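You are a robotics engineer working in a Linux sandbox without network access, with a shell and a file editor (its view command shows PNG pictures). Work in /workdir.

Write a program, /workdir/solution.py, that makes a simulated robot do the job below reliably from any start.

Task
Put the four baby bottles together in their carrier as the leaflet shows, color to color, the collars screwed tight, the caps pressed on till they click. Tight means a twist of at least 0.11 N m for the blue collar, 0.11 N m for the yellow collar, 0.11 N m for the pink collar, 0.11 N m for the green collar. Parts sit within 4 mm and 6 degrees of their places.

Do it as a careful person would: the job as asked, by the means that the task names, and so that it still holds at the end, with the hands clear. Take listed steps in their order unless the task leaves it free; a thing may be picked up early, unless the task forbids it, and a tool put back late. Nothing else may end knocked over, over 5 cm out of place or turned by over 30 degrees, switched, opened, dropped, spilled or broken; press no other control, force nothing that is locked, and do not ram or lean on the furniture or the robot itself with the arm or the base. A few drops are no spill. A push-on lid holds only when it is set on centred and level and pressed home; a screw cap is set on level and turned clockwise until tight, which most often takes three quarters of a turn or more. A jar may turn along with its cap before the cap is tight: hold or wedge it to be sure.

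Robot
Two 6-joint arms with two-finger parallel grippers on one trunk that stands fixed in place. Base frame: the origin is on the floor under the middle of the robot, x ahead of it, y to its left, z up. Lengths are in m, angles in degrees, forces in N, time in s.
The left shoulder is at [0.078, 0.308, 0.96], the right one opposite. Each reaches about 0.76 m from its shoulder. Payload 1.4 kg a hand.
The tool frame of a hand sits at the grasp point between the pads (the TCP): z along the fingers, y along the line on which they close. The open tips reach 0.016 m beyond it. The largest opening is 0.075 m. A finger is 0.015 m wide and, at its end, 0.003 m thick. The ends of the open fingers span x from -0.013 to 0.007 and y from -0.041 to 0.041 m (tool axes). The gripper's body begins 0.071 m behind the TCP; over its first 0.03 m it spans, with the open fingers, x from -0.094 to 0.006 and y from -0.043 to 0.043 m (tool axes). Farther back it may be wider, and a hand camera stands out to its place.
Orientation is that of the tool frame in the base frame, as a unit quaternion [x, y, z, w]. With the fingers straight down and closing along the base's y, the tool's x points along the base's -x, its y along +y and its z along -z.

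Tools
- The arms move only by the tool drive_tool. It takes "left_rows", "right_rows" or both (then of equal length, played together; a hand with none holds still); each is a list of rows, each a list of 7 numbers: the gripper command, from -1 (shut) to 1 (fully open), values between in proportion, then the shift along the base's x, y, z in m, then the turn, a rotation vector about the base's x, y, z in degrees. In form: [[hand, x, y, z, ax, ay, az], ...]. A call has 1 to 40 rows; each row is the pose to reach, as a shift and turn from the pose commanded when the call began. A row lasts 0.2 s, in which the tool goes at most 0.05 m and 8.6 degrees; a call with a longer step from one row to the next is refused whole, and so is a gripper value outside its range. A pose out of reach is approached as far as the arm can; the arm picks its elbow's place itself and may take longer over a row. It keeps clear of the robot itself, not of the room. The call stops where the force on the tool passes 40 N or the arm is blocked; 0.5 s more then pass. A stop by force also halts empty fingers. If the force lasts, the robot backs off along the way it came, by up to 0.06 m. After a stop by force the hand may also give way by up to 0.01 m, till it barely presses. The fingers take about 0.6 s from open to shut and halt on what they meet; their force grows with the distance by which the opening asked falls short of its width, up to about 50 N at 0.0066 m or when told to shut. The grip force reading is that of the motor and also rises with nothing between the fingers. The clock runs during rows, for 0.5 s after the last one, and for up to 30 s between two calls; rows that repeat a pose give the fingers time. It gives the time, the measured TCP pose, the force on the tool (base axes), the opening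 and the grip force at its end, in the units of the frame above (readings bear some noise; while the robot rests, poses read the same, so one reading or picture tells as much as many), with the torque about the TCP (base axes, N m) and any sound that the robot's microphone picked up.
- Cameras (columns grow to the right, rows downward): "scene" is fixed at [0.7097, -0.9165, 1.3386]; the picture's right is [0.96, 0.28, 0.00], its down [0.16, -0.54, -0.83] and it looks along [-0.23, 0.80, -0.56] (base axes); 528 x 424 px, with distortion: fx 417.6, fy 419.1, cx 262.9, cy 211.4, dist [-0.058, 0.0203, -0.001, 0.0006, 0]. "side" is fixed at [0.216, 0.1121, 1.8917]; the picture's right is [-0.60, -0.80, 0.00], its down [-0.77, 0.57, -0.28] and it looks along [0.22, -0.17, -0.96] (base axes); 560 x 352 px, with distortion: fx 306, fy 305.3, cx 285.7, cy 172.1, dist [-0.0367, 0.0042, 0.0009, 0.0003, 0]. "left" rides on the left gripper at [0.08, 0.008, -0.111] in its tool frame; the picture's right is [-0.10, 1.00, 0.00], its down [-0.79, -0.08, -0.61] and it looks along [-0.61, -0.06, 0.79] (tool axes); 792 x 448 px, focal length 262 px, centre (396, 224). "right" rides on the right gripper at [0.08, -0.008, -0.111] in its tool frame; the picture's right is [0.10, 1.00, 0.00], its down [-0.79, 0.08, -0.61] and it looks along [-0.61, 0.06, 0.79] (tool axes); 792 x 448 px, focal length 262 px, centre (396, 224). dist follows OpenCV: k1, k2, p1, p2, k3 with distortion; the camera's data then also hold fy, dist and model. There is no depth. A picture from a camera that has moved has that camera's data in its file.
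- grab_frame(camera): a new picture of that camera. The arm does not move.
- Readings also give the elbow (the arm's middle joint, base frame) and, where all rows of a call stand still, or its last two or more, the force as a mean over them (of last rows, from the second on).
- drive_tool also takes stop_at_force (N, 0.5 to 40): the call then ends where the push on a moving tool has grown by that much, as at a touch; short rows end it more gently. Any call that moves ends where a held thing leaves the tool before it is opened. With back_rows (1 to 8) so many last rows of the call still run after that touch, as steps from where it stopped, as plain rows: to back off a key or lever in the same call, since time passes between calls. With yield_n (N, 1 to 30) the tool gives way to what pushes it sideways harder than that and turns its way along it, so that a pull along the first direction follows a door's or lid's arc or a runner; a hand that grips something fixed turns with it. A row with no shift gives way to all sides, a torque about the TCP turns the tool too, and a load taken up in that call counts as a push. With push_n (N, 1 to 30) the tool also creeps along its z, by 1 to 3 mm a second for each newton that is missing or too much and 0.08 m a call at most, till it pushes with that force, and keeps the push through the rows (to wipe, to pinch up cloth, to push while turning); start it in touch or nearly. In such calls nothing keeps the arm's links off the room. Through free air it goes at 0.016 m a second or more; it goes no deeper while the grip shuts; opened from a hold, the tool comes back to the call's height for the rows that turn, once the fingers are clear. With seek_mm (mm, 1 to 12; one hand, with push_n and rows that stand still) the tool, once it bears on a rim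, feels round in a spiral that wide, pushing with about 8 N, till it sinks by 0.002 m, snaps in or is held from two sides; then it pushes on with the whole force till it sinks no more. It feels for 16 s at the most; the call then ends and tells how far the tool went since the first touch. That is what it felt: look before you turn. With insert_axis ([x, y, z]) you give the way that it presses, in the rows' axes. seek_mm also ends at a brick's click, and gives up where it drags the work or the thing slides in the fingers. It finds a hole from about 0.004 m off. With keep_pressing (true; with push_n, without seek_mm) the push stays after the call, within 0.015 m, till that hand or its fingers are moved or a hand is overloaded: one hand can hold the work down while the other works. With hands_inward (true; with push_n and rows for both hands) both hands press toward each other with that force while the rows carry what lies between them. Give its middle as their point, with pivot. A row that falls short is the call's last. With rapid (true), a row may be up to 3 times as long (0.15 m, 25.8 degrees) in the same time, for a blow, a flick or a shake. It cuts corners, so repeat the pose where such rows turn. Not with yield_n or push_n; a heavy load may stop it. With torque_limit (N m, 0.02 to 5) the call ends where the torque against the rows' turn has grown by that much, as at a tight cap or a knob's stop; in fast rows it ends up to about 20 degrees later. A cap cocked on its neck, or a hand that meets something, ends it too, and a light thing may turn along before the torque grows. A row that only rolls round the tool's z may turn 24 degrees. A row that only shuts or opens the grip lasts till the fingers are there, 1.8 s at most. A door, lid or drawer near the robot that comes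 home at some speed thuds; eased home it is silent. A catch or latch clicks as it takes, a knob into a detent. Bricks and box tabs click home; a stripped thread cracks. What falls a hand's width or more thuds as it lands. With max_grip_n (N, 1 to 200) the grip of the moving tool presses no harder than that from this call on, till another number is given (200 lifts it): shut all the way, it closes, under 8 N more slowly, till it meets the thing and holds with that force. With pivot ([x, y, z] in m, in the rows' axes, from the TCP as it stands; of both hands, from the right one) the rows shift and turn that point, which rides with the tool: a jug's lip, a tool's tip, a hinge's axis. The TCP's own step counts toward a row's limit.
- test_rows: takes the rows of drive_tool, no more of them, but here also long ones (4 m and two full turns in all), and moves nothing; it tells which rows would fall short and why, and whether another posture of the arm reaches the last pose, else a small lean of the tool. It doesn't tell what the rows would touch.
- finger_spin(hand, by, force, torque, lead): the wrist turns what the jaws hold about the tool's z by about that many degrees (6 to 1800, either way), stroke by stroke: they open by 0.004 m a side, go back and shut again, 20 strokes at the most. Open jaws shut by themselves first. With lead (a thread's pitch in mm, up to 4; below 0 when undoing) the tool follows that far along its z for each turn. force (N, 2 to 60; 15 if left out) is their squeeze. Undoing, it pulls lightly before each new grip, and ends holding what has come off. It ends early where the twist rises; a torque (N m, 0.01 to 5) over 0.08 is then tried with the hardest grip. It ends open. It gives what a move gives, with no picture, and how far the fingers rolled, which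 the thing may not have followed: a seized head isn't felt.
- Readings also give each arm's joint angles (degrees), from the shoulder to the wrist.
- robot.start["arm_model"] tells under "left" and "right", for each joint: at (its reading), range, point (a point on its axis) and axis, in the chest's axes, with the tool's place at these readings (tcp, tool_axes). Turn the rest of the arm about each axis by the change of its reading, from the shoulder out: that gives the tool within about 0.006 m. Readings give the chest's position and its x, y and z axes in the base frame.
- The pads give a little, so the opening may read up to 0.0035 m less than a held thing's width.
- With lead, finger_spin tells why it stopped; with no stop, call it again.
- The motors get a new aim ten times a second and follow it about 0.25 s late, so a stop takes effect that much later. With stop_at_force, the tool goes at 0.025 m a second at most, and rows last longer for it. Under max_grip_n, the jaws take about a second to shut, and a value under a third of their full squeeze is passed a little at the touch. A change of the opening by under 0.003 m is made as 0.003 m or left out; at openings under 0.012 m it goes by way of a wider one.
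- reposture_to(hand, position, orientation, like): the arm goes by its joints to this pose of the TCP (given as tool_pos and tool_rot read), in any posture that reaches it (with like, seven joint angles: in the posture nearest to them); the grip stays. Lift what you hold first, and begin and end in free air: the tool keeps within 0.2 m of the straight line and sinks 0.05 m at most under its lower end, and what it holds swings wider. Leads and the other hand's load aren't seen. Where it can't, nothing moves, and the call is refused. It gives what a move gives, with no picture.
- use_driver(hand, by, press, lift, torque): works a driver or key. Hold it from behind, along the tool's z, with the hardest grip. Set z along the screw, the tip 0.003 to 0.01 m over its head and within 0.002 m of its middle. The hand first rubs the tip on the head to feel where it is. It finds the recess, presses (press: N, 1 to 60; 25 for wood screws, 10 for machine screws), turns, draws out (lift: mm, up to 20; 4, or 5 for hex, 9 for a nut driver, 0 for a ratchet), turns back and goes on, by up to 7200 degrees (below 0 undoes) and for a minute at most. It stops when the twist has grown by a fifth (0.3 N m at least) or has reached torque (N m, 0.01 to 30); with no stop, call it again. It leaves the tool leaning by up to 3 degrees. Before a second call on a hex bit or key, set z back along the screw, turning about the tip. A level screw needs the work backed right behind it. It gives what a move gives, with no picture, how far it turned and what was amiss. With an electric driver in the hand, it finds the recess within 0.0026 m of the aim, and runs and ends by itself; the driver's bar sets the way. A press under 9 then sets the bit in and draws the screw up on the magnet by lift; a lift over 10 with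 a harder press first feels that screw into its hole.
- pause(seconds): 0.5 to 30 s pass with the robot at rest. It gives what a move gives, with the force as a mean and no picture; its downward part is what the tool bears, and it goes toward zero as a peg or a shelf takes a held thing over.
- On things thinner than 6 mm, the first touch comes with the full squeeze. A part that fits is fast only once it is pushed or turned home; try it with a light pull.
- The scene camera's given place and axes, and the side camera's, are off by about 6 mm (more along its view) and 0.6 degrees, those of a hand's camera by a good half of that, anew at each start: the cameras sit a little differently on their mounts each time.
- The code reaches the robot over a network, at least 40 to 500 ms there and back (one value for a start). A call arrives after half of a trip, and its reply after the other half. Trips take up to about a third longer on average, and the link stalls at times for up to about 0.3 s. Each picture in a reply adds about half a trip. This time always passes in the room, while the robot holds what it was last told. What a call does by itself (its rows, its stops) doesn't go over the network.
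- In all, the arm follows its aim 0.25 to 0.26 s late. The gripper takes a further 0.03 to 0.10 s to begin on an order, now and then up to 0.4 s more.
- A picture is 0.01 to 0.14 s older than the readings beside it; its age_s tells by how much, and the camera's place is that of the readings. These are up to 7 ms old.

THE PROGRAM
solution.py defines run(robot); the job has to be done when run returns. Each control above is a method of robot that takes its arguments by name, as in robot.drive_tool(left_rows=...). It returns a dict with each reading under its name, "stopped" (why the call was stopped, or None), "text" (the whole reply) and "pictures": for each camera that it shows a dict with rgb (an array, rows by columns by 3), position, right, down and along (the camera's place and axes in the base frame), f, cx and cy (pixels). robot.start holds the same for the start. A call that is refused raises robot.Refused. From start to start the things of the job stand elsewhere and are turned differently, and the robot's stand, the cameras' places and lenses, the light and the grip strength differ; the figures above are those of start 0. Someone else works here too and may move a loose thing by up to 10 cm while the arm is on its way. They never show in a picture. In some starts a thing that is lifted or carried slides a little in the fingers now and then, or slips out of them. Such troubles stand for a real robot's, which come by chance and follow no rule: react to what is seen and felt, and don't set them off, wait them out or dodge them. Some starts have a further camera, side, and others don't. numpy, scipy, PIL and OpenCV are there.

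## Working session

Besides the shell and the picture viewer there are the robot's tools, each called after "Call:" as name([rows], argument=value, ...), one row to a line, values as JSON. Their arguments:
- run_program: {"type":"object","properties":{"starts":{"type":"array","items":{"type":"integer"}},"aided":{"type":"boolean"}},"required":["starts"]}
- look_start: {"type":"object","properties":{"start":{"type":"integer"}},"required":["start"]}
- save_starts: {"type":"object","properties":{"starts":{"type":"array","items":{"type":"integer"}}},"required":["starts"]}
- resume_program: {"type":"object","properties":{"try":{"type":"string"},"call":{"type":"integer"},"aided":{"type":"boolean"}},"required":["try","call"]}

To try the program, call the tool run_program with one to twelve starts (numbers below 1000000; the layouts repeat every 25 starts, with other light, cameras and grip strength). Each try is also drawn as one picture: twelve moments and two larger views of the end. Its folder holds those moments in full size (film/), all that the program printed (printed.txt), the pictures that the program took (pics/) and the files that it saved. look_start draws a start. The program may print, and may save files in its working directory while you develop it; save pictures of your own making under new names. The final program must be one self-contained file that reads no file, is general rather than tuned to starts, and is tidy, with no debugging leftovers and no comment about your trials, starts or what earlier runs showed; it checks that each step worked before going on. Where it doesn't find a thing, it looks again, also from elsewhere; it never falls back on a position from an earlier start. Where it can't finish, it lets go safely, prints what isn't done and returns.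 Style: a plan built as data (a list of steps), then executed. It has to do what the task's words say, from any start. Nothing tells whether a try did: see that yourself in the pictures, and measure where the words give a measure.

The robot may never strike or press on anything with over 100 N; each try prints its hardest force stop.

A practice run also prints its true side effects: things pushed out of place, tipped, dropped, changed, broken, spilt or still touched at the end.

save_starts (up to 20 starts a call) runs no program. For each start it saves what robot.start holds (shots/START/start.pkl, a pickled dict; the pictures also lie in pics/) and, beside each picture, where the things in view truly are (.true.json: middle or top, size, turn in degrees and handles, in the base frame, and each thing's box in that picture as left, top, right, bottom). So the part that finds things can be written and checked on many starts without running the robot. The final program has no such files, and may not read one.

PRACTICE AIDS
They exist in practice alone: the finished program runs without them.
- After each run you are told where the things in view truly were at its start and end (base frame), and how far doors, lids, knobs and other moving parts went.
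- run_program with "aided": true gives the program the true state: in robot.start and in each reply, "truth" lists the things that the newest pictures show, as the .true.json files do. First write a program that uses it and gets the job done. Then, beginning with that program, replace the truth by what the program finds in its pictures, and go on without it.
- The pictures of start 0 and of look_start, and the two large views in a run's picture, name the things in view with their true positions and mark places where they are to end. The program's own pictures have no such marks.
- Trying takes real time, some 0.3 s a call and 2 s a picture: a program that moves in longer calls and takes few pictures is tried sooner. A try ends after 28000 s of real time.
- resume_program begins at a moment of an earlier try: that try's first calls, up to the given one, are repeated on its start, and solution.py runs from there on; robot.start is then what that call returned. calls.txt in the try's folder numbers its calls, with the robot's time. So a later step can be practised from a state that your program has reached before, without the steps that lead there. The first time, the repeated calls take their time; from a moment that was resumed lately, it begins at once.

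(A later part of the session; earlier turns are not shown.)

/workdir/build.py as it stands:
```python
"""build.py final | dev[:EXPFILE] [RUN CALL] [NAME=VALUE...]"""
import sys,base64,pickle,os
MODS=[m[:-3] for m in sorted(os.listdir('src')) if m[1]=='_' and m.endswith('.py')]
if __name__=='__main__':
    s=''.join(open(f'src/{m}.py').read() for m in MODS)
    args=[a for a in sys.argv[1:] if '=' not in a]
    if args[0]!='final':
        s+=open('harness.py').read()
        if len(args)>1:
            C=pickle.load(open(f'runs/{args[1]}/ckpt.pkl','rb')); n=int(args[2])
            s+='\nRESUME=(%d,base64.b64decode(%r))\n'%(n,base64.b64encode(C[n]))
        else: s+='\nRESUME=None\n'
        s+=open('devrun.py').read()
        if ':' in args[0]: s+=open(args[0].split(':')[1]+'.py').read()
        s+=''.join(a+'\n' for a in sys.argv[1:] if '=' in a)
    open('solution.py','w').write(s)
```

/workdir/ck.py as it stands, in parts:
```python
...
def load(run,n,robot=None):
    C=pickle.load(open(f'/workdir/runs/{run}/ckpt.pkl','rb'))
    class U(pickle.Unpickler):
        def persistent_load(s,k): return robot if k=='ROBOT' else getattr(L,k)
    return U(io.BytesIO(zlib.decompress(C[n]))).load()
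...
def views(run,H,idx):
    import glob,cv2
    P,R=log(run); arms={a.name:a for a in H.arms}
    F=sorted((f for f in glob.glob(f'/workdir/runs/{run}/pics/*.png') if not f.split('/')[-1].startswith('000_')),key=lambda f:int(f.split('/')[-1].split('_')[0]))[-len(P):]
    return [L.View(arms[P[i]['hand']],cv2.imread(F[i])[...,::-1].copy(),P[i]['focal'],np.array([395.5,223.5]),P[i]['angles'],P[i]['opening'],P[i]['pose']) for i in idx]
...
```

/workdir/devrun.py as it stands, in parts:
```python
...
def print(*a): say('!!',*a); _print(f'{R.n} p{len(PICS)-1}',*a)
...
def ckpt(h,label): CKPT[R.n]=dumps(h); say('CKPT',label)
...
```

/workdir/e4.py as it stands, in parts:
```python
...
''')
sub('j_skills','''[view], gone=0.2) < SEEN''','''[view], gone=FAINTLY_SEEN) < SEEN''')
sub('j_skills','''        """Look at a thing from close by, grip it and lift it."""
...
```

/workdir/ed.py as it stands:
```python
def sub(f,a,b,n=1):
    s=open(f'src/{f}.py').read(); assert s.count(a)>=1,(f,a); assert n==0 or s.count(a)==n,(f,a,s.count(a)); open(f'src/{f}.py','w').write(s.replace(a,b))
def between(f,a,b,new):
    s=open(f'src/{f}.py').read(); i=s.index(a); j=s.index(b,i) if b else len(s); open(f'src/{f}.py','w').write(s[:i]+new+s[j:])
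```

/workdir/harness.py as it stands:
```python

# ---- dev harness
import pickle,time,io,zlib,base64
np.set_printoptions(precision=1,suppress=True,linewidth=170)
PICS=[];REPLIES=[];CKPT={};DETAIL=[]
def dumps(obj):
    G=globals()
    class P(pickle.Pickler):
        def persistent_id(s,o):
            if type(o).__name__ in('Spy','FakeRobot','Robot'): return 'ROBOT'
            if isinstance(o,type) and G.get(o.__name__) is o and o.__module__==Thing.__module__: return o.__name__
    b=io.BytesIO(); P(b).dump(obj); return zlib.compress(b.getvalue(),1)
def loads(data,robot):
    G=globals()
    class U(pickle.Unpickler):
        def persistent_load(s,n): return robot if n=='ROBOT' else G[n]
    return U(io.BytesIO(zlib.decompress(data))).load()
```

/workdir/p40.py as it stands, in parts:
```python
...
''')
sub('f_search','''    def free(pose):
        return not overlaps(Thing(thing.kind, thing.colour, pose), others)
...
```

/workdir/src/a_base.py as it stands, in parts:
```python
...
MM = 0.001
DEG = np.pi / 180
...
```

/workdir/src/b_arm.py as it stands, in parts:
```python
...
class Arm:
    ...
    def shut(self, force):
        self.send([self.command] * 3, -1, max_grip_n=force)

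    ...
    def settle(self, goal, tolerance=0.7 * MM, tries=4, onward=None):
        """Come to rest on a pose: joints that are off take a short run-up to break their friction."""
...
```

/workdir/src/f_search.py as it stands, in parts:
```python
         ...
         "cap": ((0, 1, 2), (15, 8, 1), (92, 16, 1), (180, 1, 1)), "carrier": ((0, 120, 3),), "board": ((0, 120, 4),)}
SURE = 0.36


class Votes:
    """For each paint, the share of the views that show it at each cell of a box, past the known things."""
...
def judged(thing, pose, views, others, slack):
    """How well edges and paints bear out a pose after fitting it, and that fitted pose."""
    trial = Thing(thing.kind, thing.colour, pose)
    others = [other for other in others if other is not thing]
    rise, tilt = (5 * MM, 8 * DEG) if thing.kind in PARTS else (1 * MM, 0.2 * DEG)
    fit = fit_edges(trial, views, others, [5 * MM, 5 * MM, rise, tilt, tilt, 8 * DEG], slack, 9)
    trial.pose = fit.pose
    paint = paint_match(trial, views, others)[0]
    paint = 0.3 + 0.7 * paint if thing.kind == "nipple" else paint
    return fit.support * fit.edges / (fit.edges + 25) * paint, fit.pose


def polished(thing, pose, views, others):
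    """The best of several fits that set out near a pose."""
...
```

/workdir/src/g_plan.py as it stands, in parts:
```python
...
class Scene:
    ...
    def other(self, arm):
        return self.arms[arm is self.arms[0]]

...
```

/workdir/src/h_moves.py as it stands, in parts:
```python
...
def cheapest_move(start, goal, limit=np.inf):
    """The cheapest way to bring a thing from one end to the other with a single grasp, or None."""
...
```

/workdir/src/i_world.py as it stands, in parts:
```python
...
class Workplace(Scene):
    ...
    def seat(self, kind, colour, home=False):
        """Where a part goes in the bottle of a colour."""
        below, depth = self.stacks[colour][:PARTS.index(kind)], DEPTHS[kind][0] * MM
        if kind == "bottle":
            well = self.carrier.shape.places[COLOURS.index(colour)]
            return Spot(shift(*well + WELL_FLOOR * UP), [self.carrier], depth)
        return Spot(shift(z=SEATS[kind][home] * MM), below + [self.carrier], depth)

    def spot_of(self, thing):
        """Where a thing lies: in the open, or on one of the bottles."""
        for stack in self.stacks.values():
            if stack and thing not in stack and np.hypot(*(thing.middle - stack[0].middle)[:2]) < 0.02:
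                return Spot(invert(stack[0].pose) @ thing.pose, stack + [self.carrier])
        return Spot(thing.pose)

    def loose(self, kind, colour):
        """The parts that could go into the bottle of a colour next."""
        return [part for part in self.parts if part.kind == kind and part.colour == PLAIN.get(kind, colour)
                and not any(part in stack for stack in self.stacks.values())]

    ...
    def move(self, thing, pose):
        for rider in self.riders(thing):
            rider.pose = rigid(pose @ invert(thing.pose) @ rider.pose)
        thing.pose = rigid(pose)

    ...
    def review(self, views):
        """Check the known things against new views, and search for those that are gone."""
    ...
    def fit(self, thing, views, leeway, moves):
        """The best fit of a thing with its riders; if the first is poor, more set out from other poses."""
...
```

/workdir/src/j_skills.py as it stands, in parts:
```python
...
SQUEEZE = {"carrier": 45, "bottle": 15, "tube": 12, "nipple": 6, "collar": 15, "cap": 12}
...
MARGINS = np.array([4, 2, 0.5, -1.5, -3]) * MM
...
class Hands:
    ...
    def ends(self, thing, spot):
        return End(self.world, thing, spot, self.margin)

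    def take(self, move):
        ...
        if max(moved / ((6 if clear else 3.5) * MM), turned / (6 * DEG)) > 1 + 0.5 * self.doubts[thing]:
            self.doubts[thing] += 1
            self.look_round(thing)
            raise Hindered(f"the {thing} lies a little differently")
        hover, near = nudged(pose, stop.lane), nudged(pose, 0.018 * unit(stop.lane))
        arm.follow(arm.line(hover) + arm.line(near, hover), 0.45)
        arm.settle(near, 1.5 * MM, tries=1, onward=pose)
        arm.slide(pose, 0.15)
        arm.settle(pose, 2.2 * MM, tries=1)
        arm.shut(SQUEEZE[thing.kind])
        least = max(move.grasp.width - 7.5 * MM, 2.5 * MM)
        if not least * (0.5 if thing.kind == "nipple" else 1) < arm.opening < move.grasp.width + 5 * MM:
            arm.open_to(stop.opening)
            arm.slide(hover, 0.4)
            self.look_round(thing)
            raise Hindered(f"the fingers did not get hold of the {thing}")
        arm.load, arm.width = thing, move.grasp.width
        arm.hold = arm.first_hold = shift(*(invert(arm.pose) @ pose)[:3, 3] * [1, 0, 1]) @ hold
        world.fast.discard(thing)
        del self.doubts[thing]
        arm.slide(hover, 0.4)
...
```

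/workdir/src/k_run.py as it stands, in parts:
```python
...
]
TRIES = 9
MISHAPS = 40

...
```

```bash
cd /workdir; cat t68.py; export OMP_NUM_THREADS=1; python t68.py | tail -60
```

```text
import glob,re,numpy as np,collections
np.set_printoptions(precision=1,suppress=True,linewidth=200)
rows=[]
for f in sorted(glob.glob('runs/03[2-9]_start*/detail.txt')):
    L=open(f).read().split('\n')
    for i,l in enumerate(L):
        m=re.search(r'take \w+ (\w+) (\w+) cost(\S+) w(\d+) lean(\S+) at\[(.*?)\] tilt(\d+).*open(\d+)',l)
        if not m: continue
        seg=L[i+1:i+7]; k=next((j for j,x in enumerate(seg) if 'shut' in x),None)
        if k is None or any('!!' in x for x in seg[:k]): continue
        sl=[x for x in seg[:k] if 'slid' in x]
        if not sl: continue
        miss=np.array(re.search(r'miss\[(.*?)\]',sl[0])[1].split(),float); w=float(seg[k].split('shut')[1].split()[0])
        T=re.search(r'T\[(.*?)\]',seg[0]); ok='hold' in L[i+k+2]
        rows.append((m[1],int(m[4]),int(m[5]),int(m[7]),int(m[8]),float(m[3]),miss,w,ok,f[5:8]+f[14:17],l.split()[0],np.array(m[6].split(),float),T and np.array(T[1].split(),float)))
G=collections.defaultdict(list)
for r in rows: G[r[0],r[1],'up' if r[3]<5 else 'tilt' if r[3]<50 else 'lie'].append(r)
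for k,v in sorted(G.items()): print(k,len(v),'blocked',sum(np.linalg.norm(r[6])>6 for r in v),'fail',sum(not r[8] for r in v))
for r in rows:
    if np.linalg.norm(r[6])>6 or not r[8]: print(*r)
print('tube20 by lean',[(lo,sum(1 for r in G['tube',20,'lie'] if lo<=r[2]<lo+20),sum(1 for r in G['tube',20,'lie'] if lo<=r[2]<lo+20 and (np.linalg.norm(r[6])>6 or not r[8]))) for lo in range(-100,110,20)])
('bottle', 37, 'lie') 5 blocked 0 fail 0
('bottle', 53, 'lie') 41 blocked 1 fail 0
('bottle', 53, 'tilt') 1 blocked 0 fail 0
('bottle', 53, 'up') 109 blocked 1 fail 0
('cap', 46, 'tilt') 48 blocked 0 fail 0
('cap', 46, 'up') 103 blocked 0 fail 0
('carrier', 63, 'up') 34 blocked 0 fail 0
('collar', 48, 'lie') 1 blocked 0 fail 0
('collar', 48, 'tilt') 18 blocked 0 fail 0
('collar', 48, 'up') 127 blocked 0 fail 0
('nipple', 11, 'tilt') 21 blocked 0 fail 2
('nipple', 11, 'up') 2 blocked 0 fail 0
('nipple', 28, 'up') 126 blocked 2 fail 1
('tube', 8, 'lie') 17 blocked 2 fail 1
('tube', 20, 'lie') 133 blocked 2 fail 7
('tube', 20, 'up') 10 blocked 0 fail 0
('tube', 36, 'lie') 30 blocked 0 fail 0
tube 20 75 82 36 5.4 [-1.4  1.4  2.9] 0.0 False 032147 191 [348.  260.2 760.7] [-1.1  1.2  0.3]
tube 8 128 82 24 7.3 [3.4 2.8 7.9] 6.8 True 032148 232 [539.2 782.2 751.7] [-1.6  2.1 -0.4]
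tube 20 75 82 36 1.4 [-3.6  0.4 -4.1] 0.0 False 032149 227 [416.2 261.9 760.7] [-2.9  0.2 -0.2]
nipple 11 68 22 27 2.7 [-2.1  0.1 -4.3] 0.0 False 032156 306 [ 673.  -248.6  772.3] [-10.   -6.3   6. ]
nipple 11 60 25 27 3.1 [-1.7 -2.8 -0.9] 0.0 False 032156 318 [ 667.6 -246.2  774.8] [-12.7   3.1   8.6]
bottle 53 52 0 69 0.7 [4.  0.  7.4] 51.8 True 032157 118 [407.9 256.7 807.9] [-1.2  1.  -0.5]
tube 20 52 82 36 0.8 [3.1 3.1 4.8] 18.3 True 032158 135 [442.1 425.9 760.7] [ 0.2  0.6 -1.7]
nipple 28 38 0 44 0.3 [-2.9  1.7 -5.6] 25.4 True 032158 272 [ 487.  -131.9  770. ] [-2.  -0.9 -1.1]
bottle 53 68 90 62 4.2 [ 2.  -1.   6.1] 52.0 True 032159 111 [423.2 622.5 766.4] [ 0.4 -1.6 -2.1]
nipple 28 7 0 44 0.0 [-1.3 -1.3 -0.5] 34.7 False 033180 284 [319.9 -86.5 770. ] [ 0.2 -1.1 -0.3]
tube 20 38 77 36 0.3 [-2.2 -0.8  0.1] 0.0 False 033188 156 [243.2 367.4 756.5] [-0.6 -0.1 -1.2]
tube 20 45 85 36 0.8 [ 2.6 -1.7  1.5] 0.0 False 035213 201 [563.2 258.6 754.5] [-0.  -0.4 -1.8]
tube 20 -38 82 36 1.1 [-0.2 -1.1 -1.4] 18.3 False 035217 172 [409.3 408.  760.7] [-0.5 -1.3 -0.8]
tube 20 90 82 29 7.8 [11.5 -6.7 23.5] 0.0 False 035219 215 [714.7  89.8 752.5] [ 3.5 -1.6  1.1]
tube 20 82 82 29 8.0 [-1.1  0.8 -1.1] 27.3 False 035219 297 [730.4 112.7 751.7] [ 2.1 -1.9 -0.2]
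tube 8 128 82 17 12.7 [ 5.9  2.4 11.7] 0.0 False 035219 369 [767.9 196.  751.7] [ 1.1  0.2 -0.1]
nipple 28 23 0 44 0.3 [-4.2  3.5 -5.2] 27.0 True 035220 260 [ 343.7 -155.   770. ] [-1.6 -0.   0.1]
tube20 by lean [(-100, 0, 0), (-80, 0, 0), (-60, 14, 0), (-40, 24, 1), (-20, 0, 0), (0, 0, 0), (20, 19, 1), (40, 34, 2), (60, 32, 2), (80, 10, 2), (100, 0, 0)]
```

```bash
cd /workdir; cat > p41.py <<'EOF'
from ed import *
sub('f_search','''    paint = 0.3 + 0.7 * paint if thing.kind == "nipple" else paint
    return fit.support * fit.edges / (fit.edges + 25) * paint, fit.pose
''','''    paint = 0.3 + 0.7 * paint if thing.kind == "nipple" else paint
    in_neck = thing.kind == "tube" and any(
        other.kind == "bottle" and np.linalg.norm(other.middle - trial.middle) < 0.028 for other in others)
    return fit.support * fit.edges / (fit.edges + 25) * paint - EMPTY_NECK * in_neck, fit.pose
''')
sub('f_search','SURE = 0.36\n','''SURE = 0.36
# A bottle's empty neck looks much like a tube's head in it, so a fit there counts for that much less.
EMPTY_NECK = 0.2
''')
sub('j_skills','''        arm.settle(pose, 2.2 * MM, tries=1)
        arm.shut(SQUEEZE[thing.kind])
        least = max(move.grasp.width - 7.5 * MM, 2.5 * MM)
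        if not least * (0.5 if thing.kind == "nipple" else 1) < arm.opening < move.grasp.width + 5 * MM:
''','''        if arrived := np.linalg.norm(arm.settle(pose, 2.2 * MM, tries=1)) < 9 * MM:
            arm.shut(SQUEEZE[thing.kind])
        least = max(move.grasp.width - 7.5 * MM, 2.5 * MM) * (0.5 if thing.kind == "nipple" else 1)
        if not (arrived and least < arm.opening < move.grasp.width + 5 * MM):
''')
sub('k_run','TRIES = 9\nMISHAPS = 40','TRIES = 14\nMISHAPS = 60')
EOF
python p41.py; cat > t71.py <<'EOF'
from ck import *
from lib import *
import time
def show(W): 
    print('  stacks',{c:len(s) for c,s in W.stacks.items()},'lost',[str(t) for t in W.things if t.pose is None])
# cocked cap
run='035_start217'; H=load(run,769); W=H.world; V=views(run,H,range(180,208)); show(W); t0=time.time(); W.review(V); show(W)
cap=W.loose('cap','yellow'); print(time.time()-t0,[ (c.middle*1e3,c.tilt/DEG) for c in cap if c.pose is not None])
c=cap[0]; print(W.spot_of(c).base)
for m in MARGINS:
    H.margin=m; mv=cheapest_move(H.ends(c,W.spot_of(c)),H.ends(c,W.seat('cap','yellow'))); print(m,mv and (mv.cost,mv.arm.name))
# tubes: lose one that is in a bottle, and pretend one is in an empty bottle
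for run,n,p in (('035_start219',231,77),('032_start147',201,68),('035_start213',215,75),('032_start159',202,69)):
    C=sorted(pickle.load(open(f'runs/{run}/ckpt.pkl','rb'))); H=load(run,[k for k in C if k>n+30][0]); W=H.world; V=views(run,H,range(p+1,p+28))
    print(run); show(W)
    t=W.stacks['yellow'].pop(); t.pose=None
    u=[x for x in W.loose('tube','green') if x.pose is not None][0]; m=u.middle; u.pose=W.seat('tube','green').pose
    t0=time.time(); W.review(V); show(W); print(time.time()-t0,m*1e3,[x.middle*1e3 for x in W.loose('tube','green') if x.pose is not None])
EOF
export OMP_NUM_THREADS=1; python t71.py
```

```text
  stacks {'blue': 5, 'yellow': 4, 'pink': 4, 'green': 4} lost ['yellow cap']
  stacks {'blue': 5, 'yellow': 4, 'pink': 4, 'green': 4} lost []
10.146919012069702 [(array([328.6,  76.7, 896.3]), 17.447652431607768)]
[Thing(kind='bottle', colour='yellow', pose=array([[ 0.3,  0.9,  0. ,  0.3],
       [-0.9,  0.3, -0. ,  0.1],
       [-0. , -0. ,  1. ,  0.8],
       [ 0. ,  0. ,  0. ,  1. ]]), worth=0.0, clicked=False), Thing(kind='tube', colour='teal', pose=array([[ 0.3,  0.9,  0. ,  0.3],
       [-0.9,  0.3, -0. ,  0.1],
       [-0. , -0. ,  1. ,  0.8],
       [ 0. ,  0. ,  0. ,  1. ]]), worth=0.0, clicked=False), Thing(kind='nipple', colour='beige', pose=array([[ 0.3,  0.9,  0. ,  0.3],
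       [-0.9,  0.3, -0. ,  0.1],
       [-0. , -0. ,  1. ,  0.9],
       [ 0. ,  0. ,  0. ,  1. ]]), worth=0.0, clicked=False), Thing(kind='collar', colour='yellow', pose=array([[ 0.3,  0.9,  0. ,  0.3],
       [-0.9,  0.3, -0. ,  0.1],
       [-0. , -0. ,  1. ,  0.9],
       [ 0. ,  0. ,  0. ,  1. ]]), worth=0.0, clicked=False), Thing(kind='carrier', colour='white', pose=array([[ 0.3,  0.9,  0. ,  0.3],
       [-0.9,  0.3, -0. ,  0. ],
       [-0. , -0. ,  1. ,  0.7],
       [ 0. ,  0. ,  0. ,  1. ]]), worth=0.0, clicked=False)]
0.004 (np.float64(0.07133676372855578), 'left')
0.002 (np.float64(0.07133676372855578), 'left')
0.0005 (np.float64(0.07133676372855578), 'left')
-0.0015 (np.float64(0.07133676372855578), 'left')
-0.003 (np.float64(0.07133676372855578), 'left')
035_start219
  stacks {'blue': 2, 'yellow': 2, 'pink': 2, 'green': 1} lost []
  stacks {'blue': 2, 'yellow': 1, 'pink': 2, 'green': 1} lost []
45.06802177429199 [732.  117.3 751.7] [array([727.1, 114.7, 751.7]), array([743.5,  92.5, 756.9])]
032_start147
  stacks {'blue': 2, 'yellow': 2, 'pink': 1, 'green': 1} lost []
  stacks {'blue': 2, 'yellow': 2, 'pink': 1, 'green': 1} lost []
37.153807401657104 [633.9 165.7 756.5] [array([634.1, 165.4, 757. ]), array([346.5, 289.8, 759.2])]
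035_start213
  stacks {'blue': 2, 'yellow': 2, 'pink': 1, 'green': 1} lost []
  stacks {'blue': 2, 'yellow': 2, 'pink': 1, 'green': 1} lost []
37.71304154396057 [596.2 222.6 751.7] [array([596.2, 222.6, 751.7]), array([363.7, 300.9, 760.7])]
032_start159
  stacks {'blue': 2, 'yellow': 2, 'pink': 1, 'green': 1} lost []
  stacks {'blue': 2, 'yellow': 2, 'pink': 1, 'green': 1} lost []
22.931793212890625 [497.3 118.3 751.7] [array([496.6, 114.4, 751.7]), array([602.6, 303.7, 751.7])]
```

```bash
cd /workdir; export OMP_NUM_THREADS=1; python dry.py 3 2>&1 | tail -4; sed -n 478,505p runs/035_start217/detail.txt | cut -c1-170; sed -n 766,772p runs/035_start217/calls.txt | cut -c1-150; python build.py dev 035_start217 769 MAX_SURVEYS=9
```

```text
L1 cpu19 t1212 calls442 looks147:  [ carL0.5 ->0.31,-0.03 t0] botL0.2/23° [ botL2.1/135° ->0.47,0.05 t90] botR0.9/-38° botL2.0/68° botL0.0 tubL0.8/52° tubR0.9/-38° tubR1.1/-30° [ tubL5.5/-75°/w8 ->0.34,0.24 t82] tubL0.4/38° nipR0.0 nipR0.0 nipR2.1/-22°/w11 nipR2.1/45°/w11 colR0.0 SR240/0 colR0.0 SR240/0 colR0.1 SL240/0 colR0.1 SL246/0 capR0.0 capR0.1 capR0.0 capR0.1 !!All four bottles are put together.!!
707 t1293 p177    sight yellow bottle s0.55 n253 p0.94 d[ 1.5  1.7 -3.1] a0.4 T[-0.5  0.8 -0.1] tilt 0/0
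707 t1293 p177    sits yellow cap False s0.20 n200 miss[-0.1 -0.7  0.4] a1.0
709 t1296 p178    sight yellow bottle s0.61 n377 p0.97 d[ 0.   0.1 -0.7] a0.3 T[-0.5  0.9 -0.8] tilt 0/0
709 t1296 p178    sits yellow cap False s0.18 n299 miss[-0.3 -0.9  0.2] a1.2
711 t1299 p179    sight yellow bottle s0.62 n520 p0.97 d[ 0.1 -0.  -0. ] a0.3 T[-0.4  0.9 -0.8] tilt 0/0
711 t1299 p179    sits yellow cap False s0.17 n399 miss[ 0.5 -0.5 -0.6] a3.0
711 t1299 p179 !! Could not put the yellow cap: the yellow cap does not sit right.
711 t1299 p179 CLEAR
711 t1299 p179 SURVEY
769 t1381 p207    sight blue bottle s0.50 n404 p0.98 d[-1.4 -3.9 -1.6] a0.5 T[-0.6 -0.3  0. ] tilt 0/0
769 t1381 p207    sits blue cap True s0.54 n440 miss[ 0.2 -0.6 -0.1] a1.0 T[-0.4 -0.4  0.1] tilt 1/0
769 t1381 p207    sight yellow bottle s0.68 n436 p0.94 d[-1.5 -5.   1.1] a0.6 T[-1.5 -0.2  0.4] tilt 1/0
769 t1381 p207    sits yellow collar True s0.59 n174 miss[ 0.  0. -0.] a1.1 T[-0.9 -0.3 -0.1] tilt 2/0
769 t1381 p207    sight pink bottle s0.59 n915 p0.94 d[ 0.3 -3.8 -2.3] a0.9 T[-1.8 -0.8 -0.1] tilt 1/0
769 t1381 p207    sits pink collar True s0.57 n562 miss[-0.1 -0.3 -0.1] a0.6
769 t1381 p207    sight green bottle s0.58 n953 p0.91 d[ 2.  -2.8 -1.8] a0.6 T[-1.2  0.1 -0. ] tilt 1/0
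769 t1381 p207    sits green collar True s0.63 n572 miss[-0.2  0.1 -0.3] a0.6
769 t1381 p207    refit yellow cap False d[0. 0. 0.]
769 t1381 p207 located ['yellow cap NONE']
769 t1381 p207 CKPT put cap pink
769 t1381 p207   take pink cap right cost0.1 w46 lean7 at[ 255.9 -317.3  774. ] tilt0 lane[ 0.  0. 48.] open62
771 t1401 p208    sight pink cap s0.01 n106 p0.01 d[-0.   0.3 -0. ] a0.0
771 t1401 p208 !! Could not put the pink cap: the pink cap is not where it was.
771 t1401 p208 CLEAR
771 t1401 p208 SURVEY
829 t1479 p236    sight blue bottle s0.59 n653 p0.99 d[ 0.2 -0.6  0.8] a0.5 T[-0.6 -1.1  0.8] tilt 0/0
829 t1479 p236    sits blue cap True s0.56 n471 miss[ 0.5 -0.1 -0.9] a0.3 T[-0.3 -1.   0.1] tilt 1/0
829 t1479 p236    sight yellow bottle s0.37 n837 p0.96 d[0.6 0.2 0.5] a0.4 T[-1.1 -0.2  0.9] tilt 0/0 MULTI
766 1374.6 s grab_frame
767 1378.2 s drive_tool
768 1378.2 s grab_frame
769 1380.6 s drive_tool
770 1401.1 s drive_tool
771 1401.2 s grab_frame
772 1404.3 s drive_tool
```

Call:
resume_program(try="035_start217", call=769, aided=true)

```text
start 217: the program ran to its end; ended at 1717 s after 215 calls; force stops 0; side effects: none; picture: runs/036_start217/film.png
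truly, at the start (base frame, m): bottle carrier middle [0.334, 0.089, 0.758], turned -155.0 degrees; blue baby bottle middle [0.244, 0.378, 0.808], turned 85.0 degrees; vent tube middle [0.411, 0.409, 0.761], turned -3.0 degrees; bottle nipple middle [0.31, -0.152, 0.77], turned -5.0 degrees; yellow baby bottle middle [0.477, 0.366, 0.808], turned -97.0 degrees; vent tube middle [0.375, 0.245, 0.756], turned -157.0 degrees; bottle nipple middle [0.324, -0.208, 0.77], turned 101.0 degrees; pink baby bottle middle [0.35, 0.463, 0.808], turned -87.0 degrees; vent tube middle [0.207, 0.302, 0.757], turned 122.0 degrees; bottle nipple middle [0.405, -0.183, 0.77], turned 90.0 degrees; green baby bottle middle [0.237, 0.457, 0.808], turned -9.0 degrees; vent tube middle [0.516, 0.271, 0.756], turned 115.0 degrees; bottle nipple middle [0.486, -0.074, 0.761], turned -91.0 degrees; blue collar middle [0.422, -0.296, 0.758], turned 50.0 degrees; blue bottle cap middle [0.325, -0.347, 0.774], turned 90.0 degrees; yellow collar middle [0.2, -0.249, 0.757], turned -1.0 degrees
truly, at the end (base frame, m): bottle carrier middle [0.342, 0.049, 0.758], turned -71.0 degrees; blue baby bottle middle [0.302, 0.166, 0.809], turned -66.0 degrees; vent tube middle [0.356, 0.011, 0.825], turned -2.0 degrees; bottle nipple middle [0.302, 0.167, 0.891], turned -114.0 degrees; yellow baby bottle middle [0.329, 0.088, 0.809], turned 80.0 degrees; vent tube middle [0.302, 0.166, 0.825], turned -8.0 degrees; bottle nipple middle [0.382, -0.066, 0.891], turned -46.0 degrees; pink baby bottle middle [0.356, 0.01, 0.809], turned 63.0 degrees; vent tube middle [0.33, 0.088, 0.825], turned -106.0 degrees; bottle nipple middle [0.357, 0.011, 0.891], turned -18.0 degrees; green baby bottle middle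 [0.382, -0.066, 0.809], turned 119.0 degrees; vent tube middle [0.382, -0.066, 0.825], turned -47.0 degrees; bottle nipple middle [0.33, 0.088, 0.891], turned 162.0 degrees; blue collar middle [0.302, 0.166, 0.867], turned -19.0 degrees; blue bottle cap middle [0.302, 0.166, 0.895], turned -172.0 degrees; yellow collar middle [0.329, 0.088, 0.867], turned 20.0 degrees
769 p-1 Could not put the yellow cap: the cap or the carrier is not to be seen.
829 p28 Could not put the pink cap: the pink cap is not where it was.
984 p85 All four bottles are put together.
calls 984 t1717 cpu 35
```

```bash
cd /workdir; grep -v "sight\|sits" runs/036_start217/detail.txt | cut -c1-170 | head -70; python ends.py 036 tmp/e.png
```

```text
769 t0 p-1 CKPT put cap yellow
769 t0 p-1 !! Could not put the yellow cap: the cap or the carrier is not to be seen.
769 t0 p-1 CLEAR
769 t0 p-1 SURVEY
827 t1458 p27 located ['yellow cap [328.  77. 896.]']
827 t1458 p27 CKPT put cap pink
827 t1458 p27   take pink cap right cost0.1 w46 lean7 at[ 255.9 -317.2  774. ] tilt0 lane[ 0.  0. 48.] open62
829 t1471 p28 !! Could not put the pink cap: the pink cap is not where it was.
829 t1471 p28 CLEAR
829 t1471 p28 SURVEY
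887 t1552 p56    refit pink cap False d[0. 0. 0.]
887 t1552 p56 located ['pink cap [ 343. -343.  774.]']
887 t1552 p56 CKPT put cap green
887 t1552 p56   take green cap right cost0.0 w46 lean7 at[ 405.4 -375.2  774. ] tilt0 lane[ 0.  0. 48.] open62
892 t1569 p57    slid miss[-1.3  1.5  0.9] F[-1.2  0.3  1.8]
893 t1571 p57    shut 44.2 f8.4 z781.3
895 t1573 p58    hold green cap s0.74 n68 p0.94 d[-2.1 -0.1  1.9] a0.4
895 t1573 p58   lay green cap at[380.5 -67.5 872.3]
897 t1577 p59    hold green cap s0.71 n69 p0.94 d[-0.9  0.1  1.3] a0.0
899 t1579 p60    hold green cap s0.69 n75 p0.96 d[ 0.8 -0.1 -0.7] a0.3
902 t1584 p60    slid miss[ 0.8 -1.7  2.8] F[0.3 0.4 3.8]
903 t1584 p61    hold green cap s0.70 n74 p0.95 d[ 0.5 -0.1 -0.3] a0.6
903 t1584 p61    inserted cap True rise-1.3 aside1.3 tilt0.6
904 t1586 p61    ## heard: snap
906 t1587 p62 CKPT press cap green
910 t1593 p63    slid miss[-1.   0.8  1. ] F[3.5 2.4 1.2]
911 t1595 p63    bear [ -0.  -0. -22.] F[-1.4 -1.1 19.2] Mz-0.02 d[-2.6 -1.6 -6.3]
912 t1596 p63    bear [-0. -0. -0.] F[-0.8 -1.1 -0.7] Mz0.00 d[-2.4 -1.6 -3.1]
914 t1599 p64 CKPT put cap yellow
914 t1599 p64   take yellow cap left cost0.1 w46 lean15 at[328.7  76.5 896.4] tilt18 lane[  0.9 -17.1  53.3] open62
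920 t1612 p65    slid miss[-0.1 -0.7  1.5] F[ 3.  -4.1  1.7]
921 t1614 p65    shut 44.8 f13.2 z907.8
923 t1616 p66    hold yellow cap s0.61 n74 p0.96 d[0.6 0.  0.7] a0.3
923 t1616 p66   lay yellow cap at[328.1  87.9 872.9]
925 t1618 p67    hold yellow cap s0.66 n75 p0.94 d[-0.3  0.   0.4] a0.4
927 t1620 p68    hold yellow cap s0.63 n74 p0.93 d[ 0.2  0.  -0.1] a0.2
930 t1625 p68    slid miss[ 0.2 -0.5  1.2] F[ 0.8 -0.6  2.1]
931 t1625 p69    hold yellow cap s0.66 n74 p0.93 d[ 1.  -0.  -0.9] a0.5
931 t1625 p69    inserted cap True rise-3.5 aside0.2 tilt0.6
934 t1628 p70 CKPT press cap yellow
938 t1636 p71    slid miss[-0.2  0.1  1. ] F[ 0.5 -0.3  1.4]
939 t1638 p71    ## heard: snap
939 t1638 p71    bear [ -0.  -0. -22.] F[-0.8 -0.4 18.6] Mz0.02 d[ 0.3  1.  -7.3]
940 t1639 p71    bear [-0. -0. -0.] F[-1.4  0.8 -1.5] Mz0.01 d[ 0.2 -0.1  1.1]
942 t1641 p72 CKPT put cap pink
942 t1641 p72   take pink cap right cost0.0 w46 lean7 at[ 343.1 -343.1  774. ] tilt0 lane[ 0.  0. 48.] open62
948 t1651 p73    slid miss[-1.4 -0.9  1.1] F[0.4 1.  1.5]
949 t1653 p73    shut 43.9 f9.7 z783.4
951 t1655 p74    hold pink cap s0.70 n72 p0.95 d[-2.3 -0.   2.6] a0.3
951 t1655 p74   lay pink cap at[355.2   8.7 872.3]
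953 t1659 p75    hold pink cap s0.66 n72 p0.96 d[-0.4  0.   2.5] a0.7
955 t1661 p76    hold pink cap s0.65 n76 p0.97 d[ 1.6 -0.2 -0.1] a1.0
957 t1665 p76    slid miss[-0.6  1.4  8.1] F[5.2 5.  4.4]
960 t1674 p77    hold pink cap s0.72 n74 p0.95 d[-1.1  0.1  1.1] a4.4
960 t1674 p77    inserted cap True rise-0.7 aside2.0 tilt3.3
963 t1678 p78 CKPT press cap pink
969 t1690 p79    slid miss[1.5 0.2 0.9] F[ 2.3 -3.4  1.5]
970 t1692 p79    ## heard: snap
970 t1692 p79    bear [ -0.  -0. -22.] F[-1.9  1.6 19.1] Mz-0.02 d[-1.9  2.3 -8.5]
971 t1694 p79    bear [-0. -0. -0.] F[-0.8  0.3 -1.4] Mz-0.01 d[ 0.1  1.9 -2.9]
977 t1700 p82 CKPT inspect
983 t1709 p85 CLEAR
984 t1717 p85 !! All four bottles are put together.
```

View /workdir/runs/036_start217/film.png

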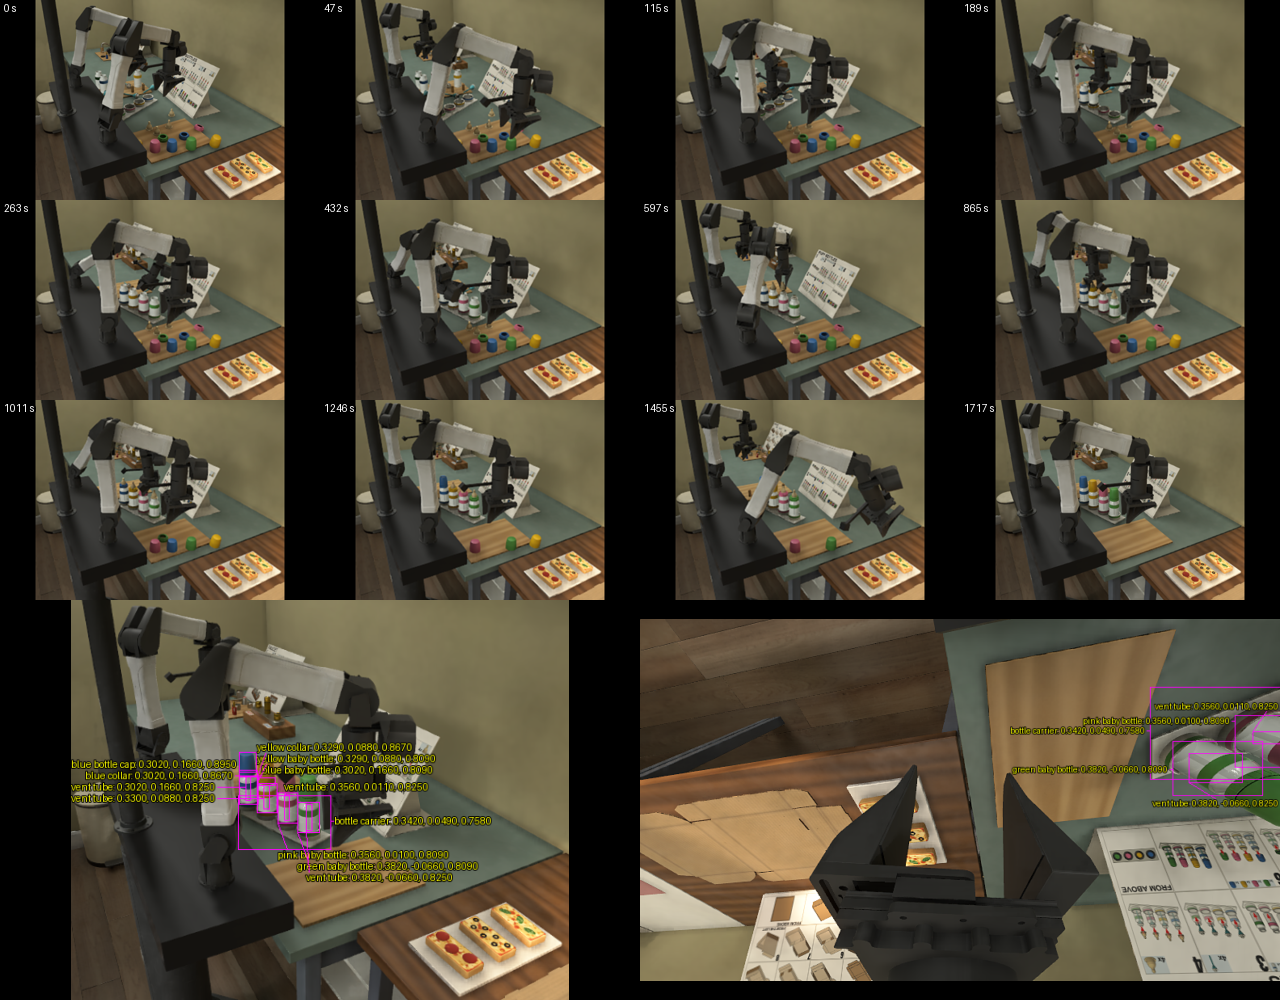

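```bash
cd /workdir; rm -rf bak/src_037; cp -r src bak/src_037; python build.py dev MAX_SURVEYS=12 STOP_AT=2500; df -h /workdir | tail -1
```

```text
/dev/vda        252G   12G   70G  15% /
```

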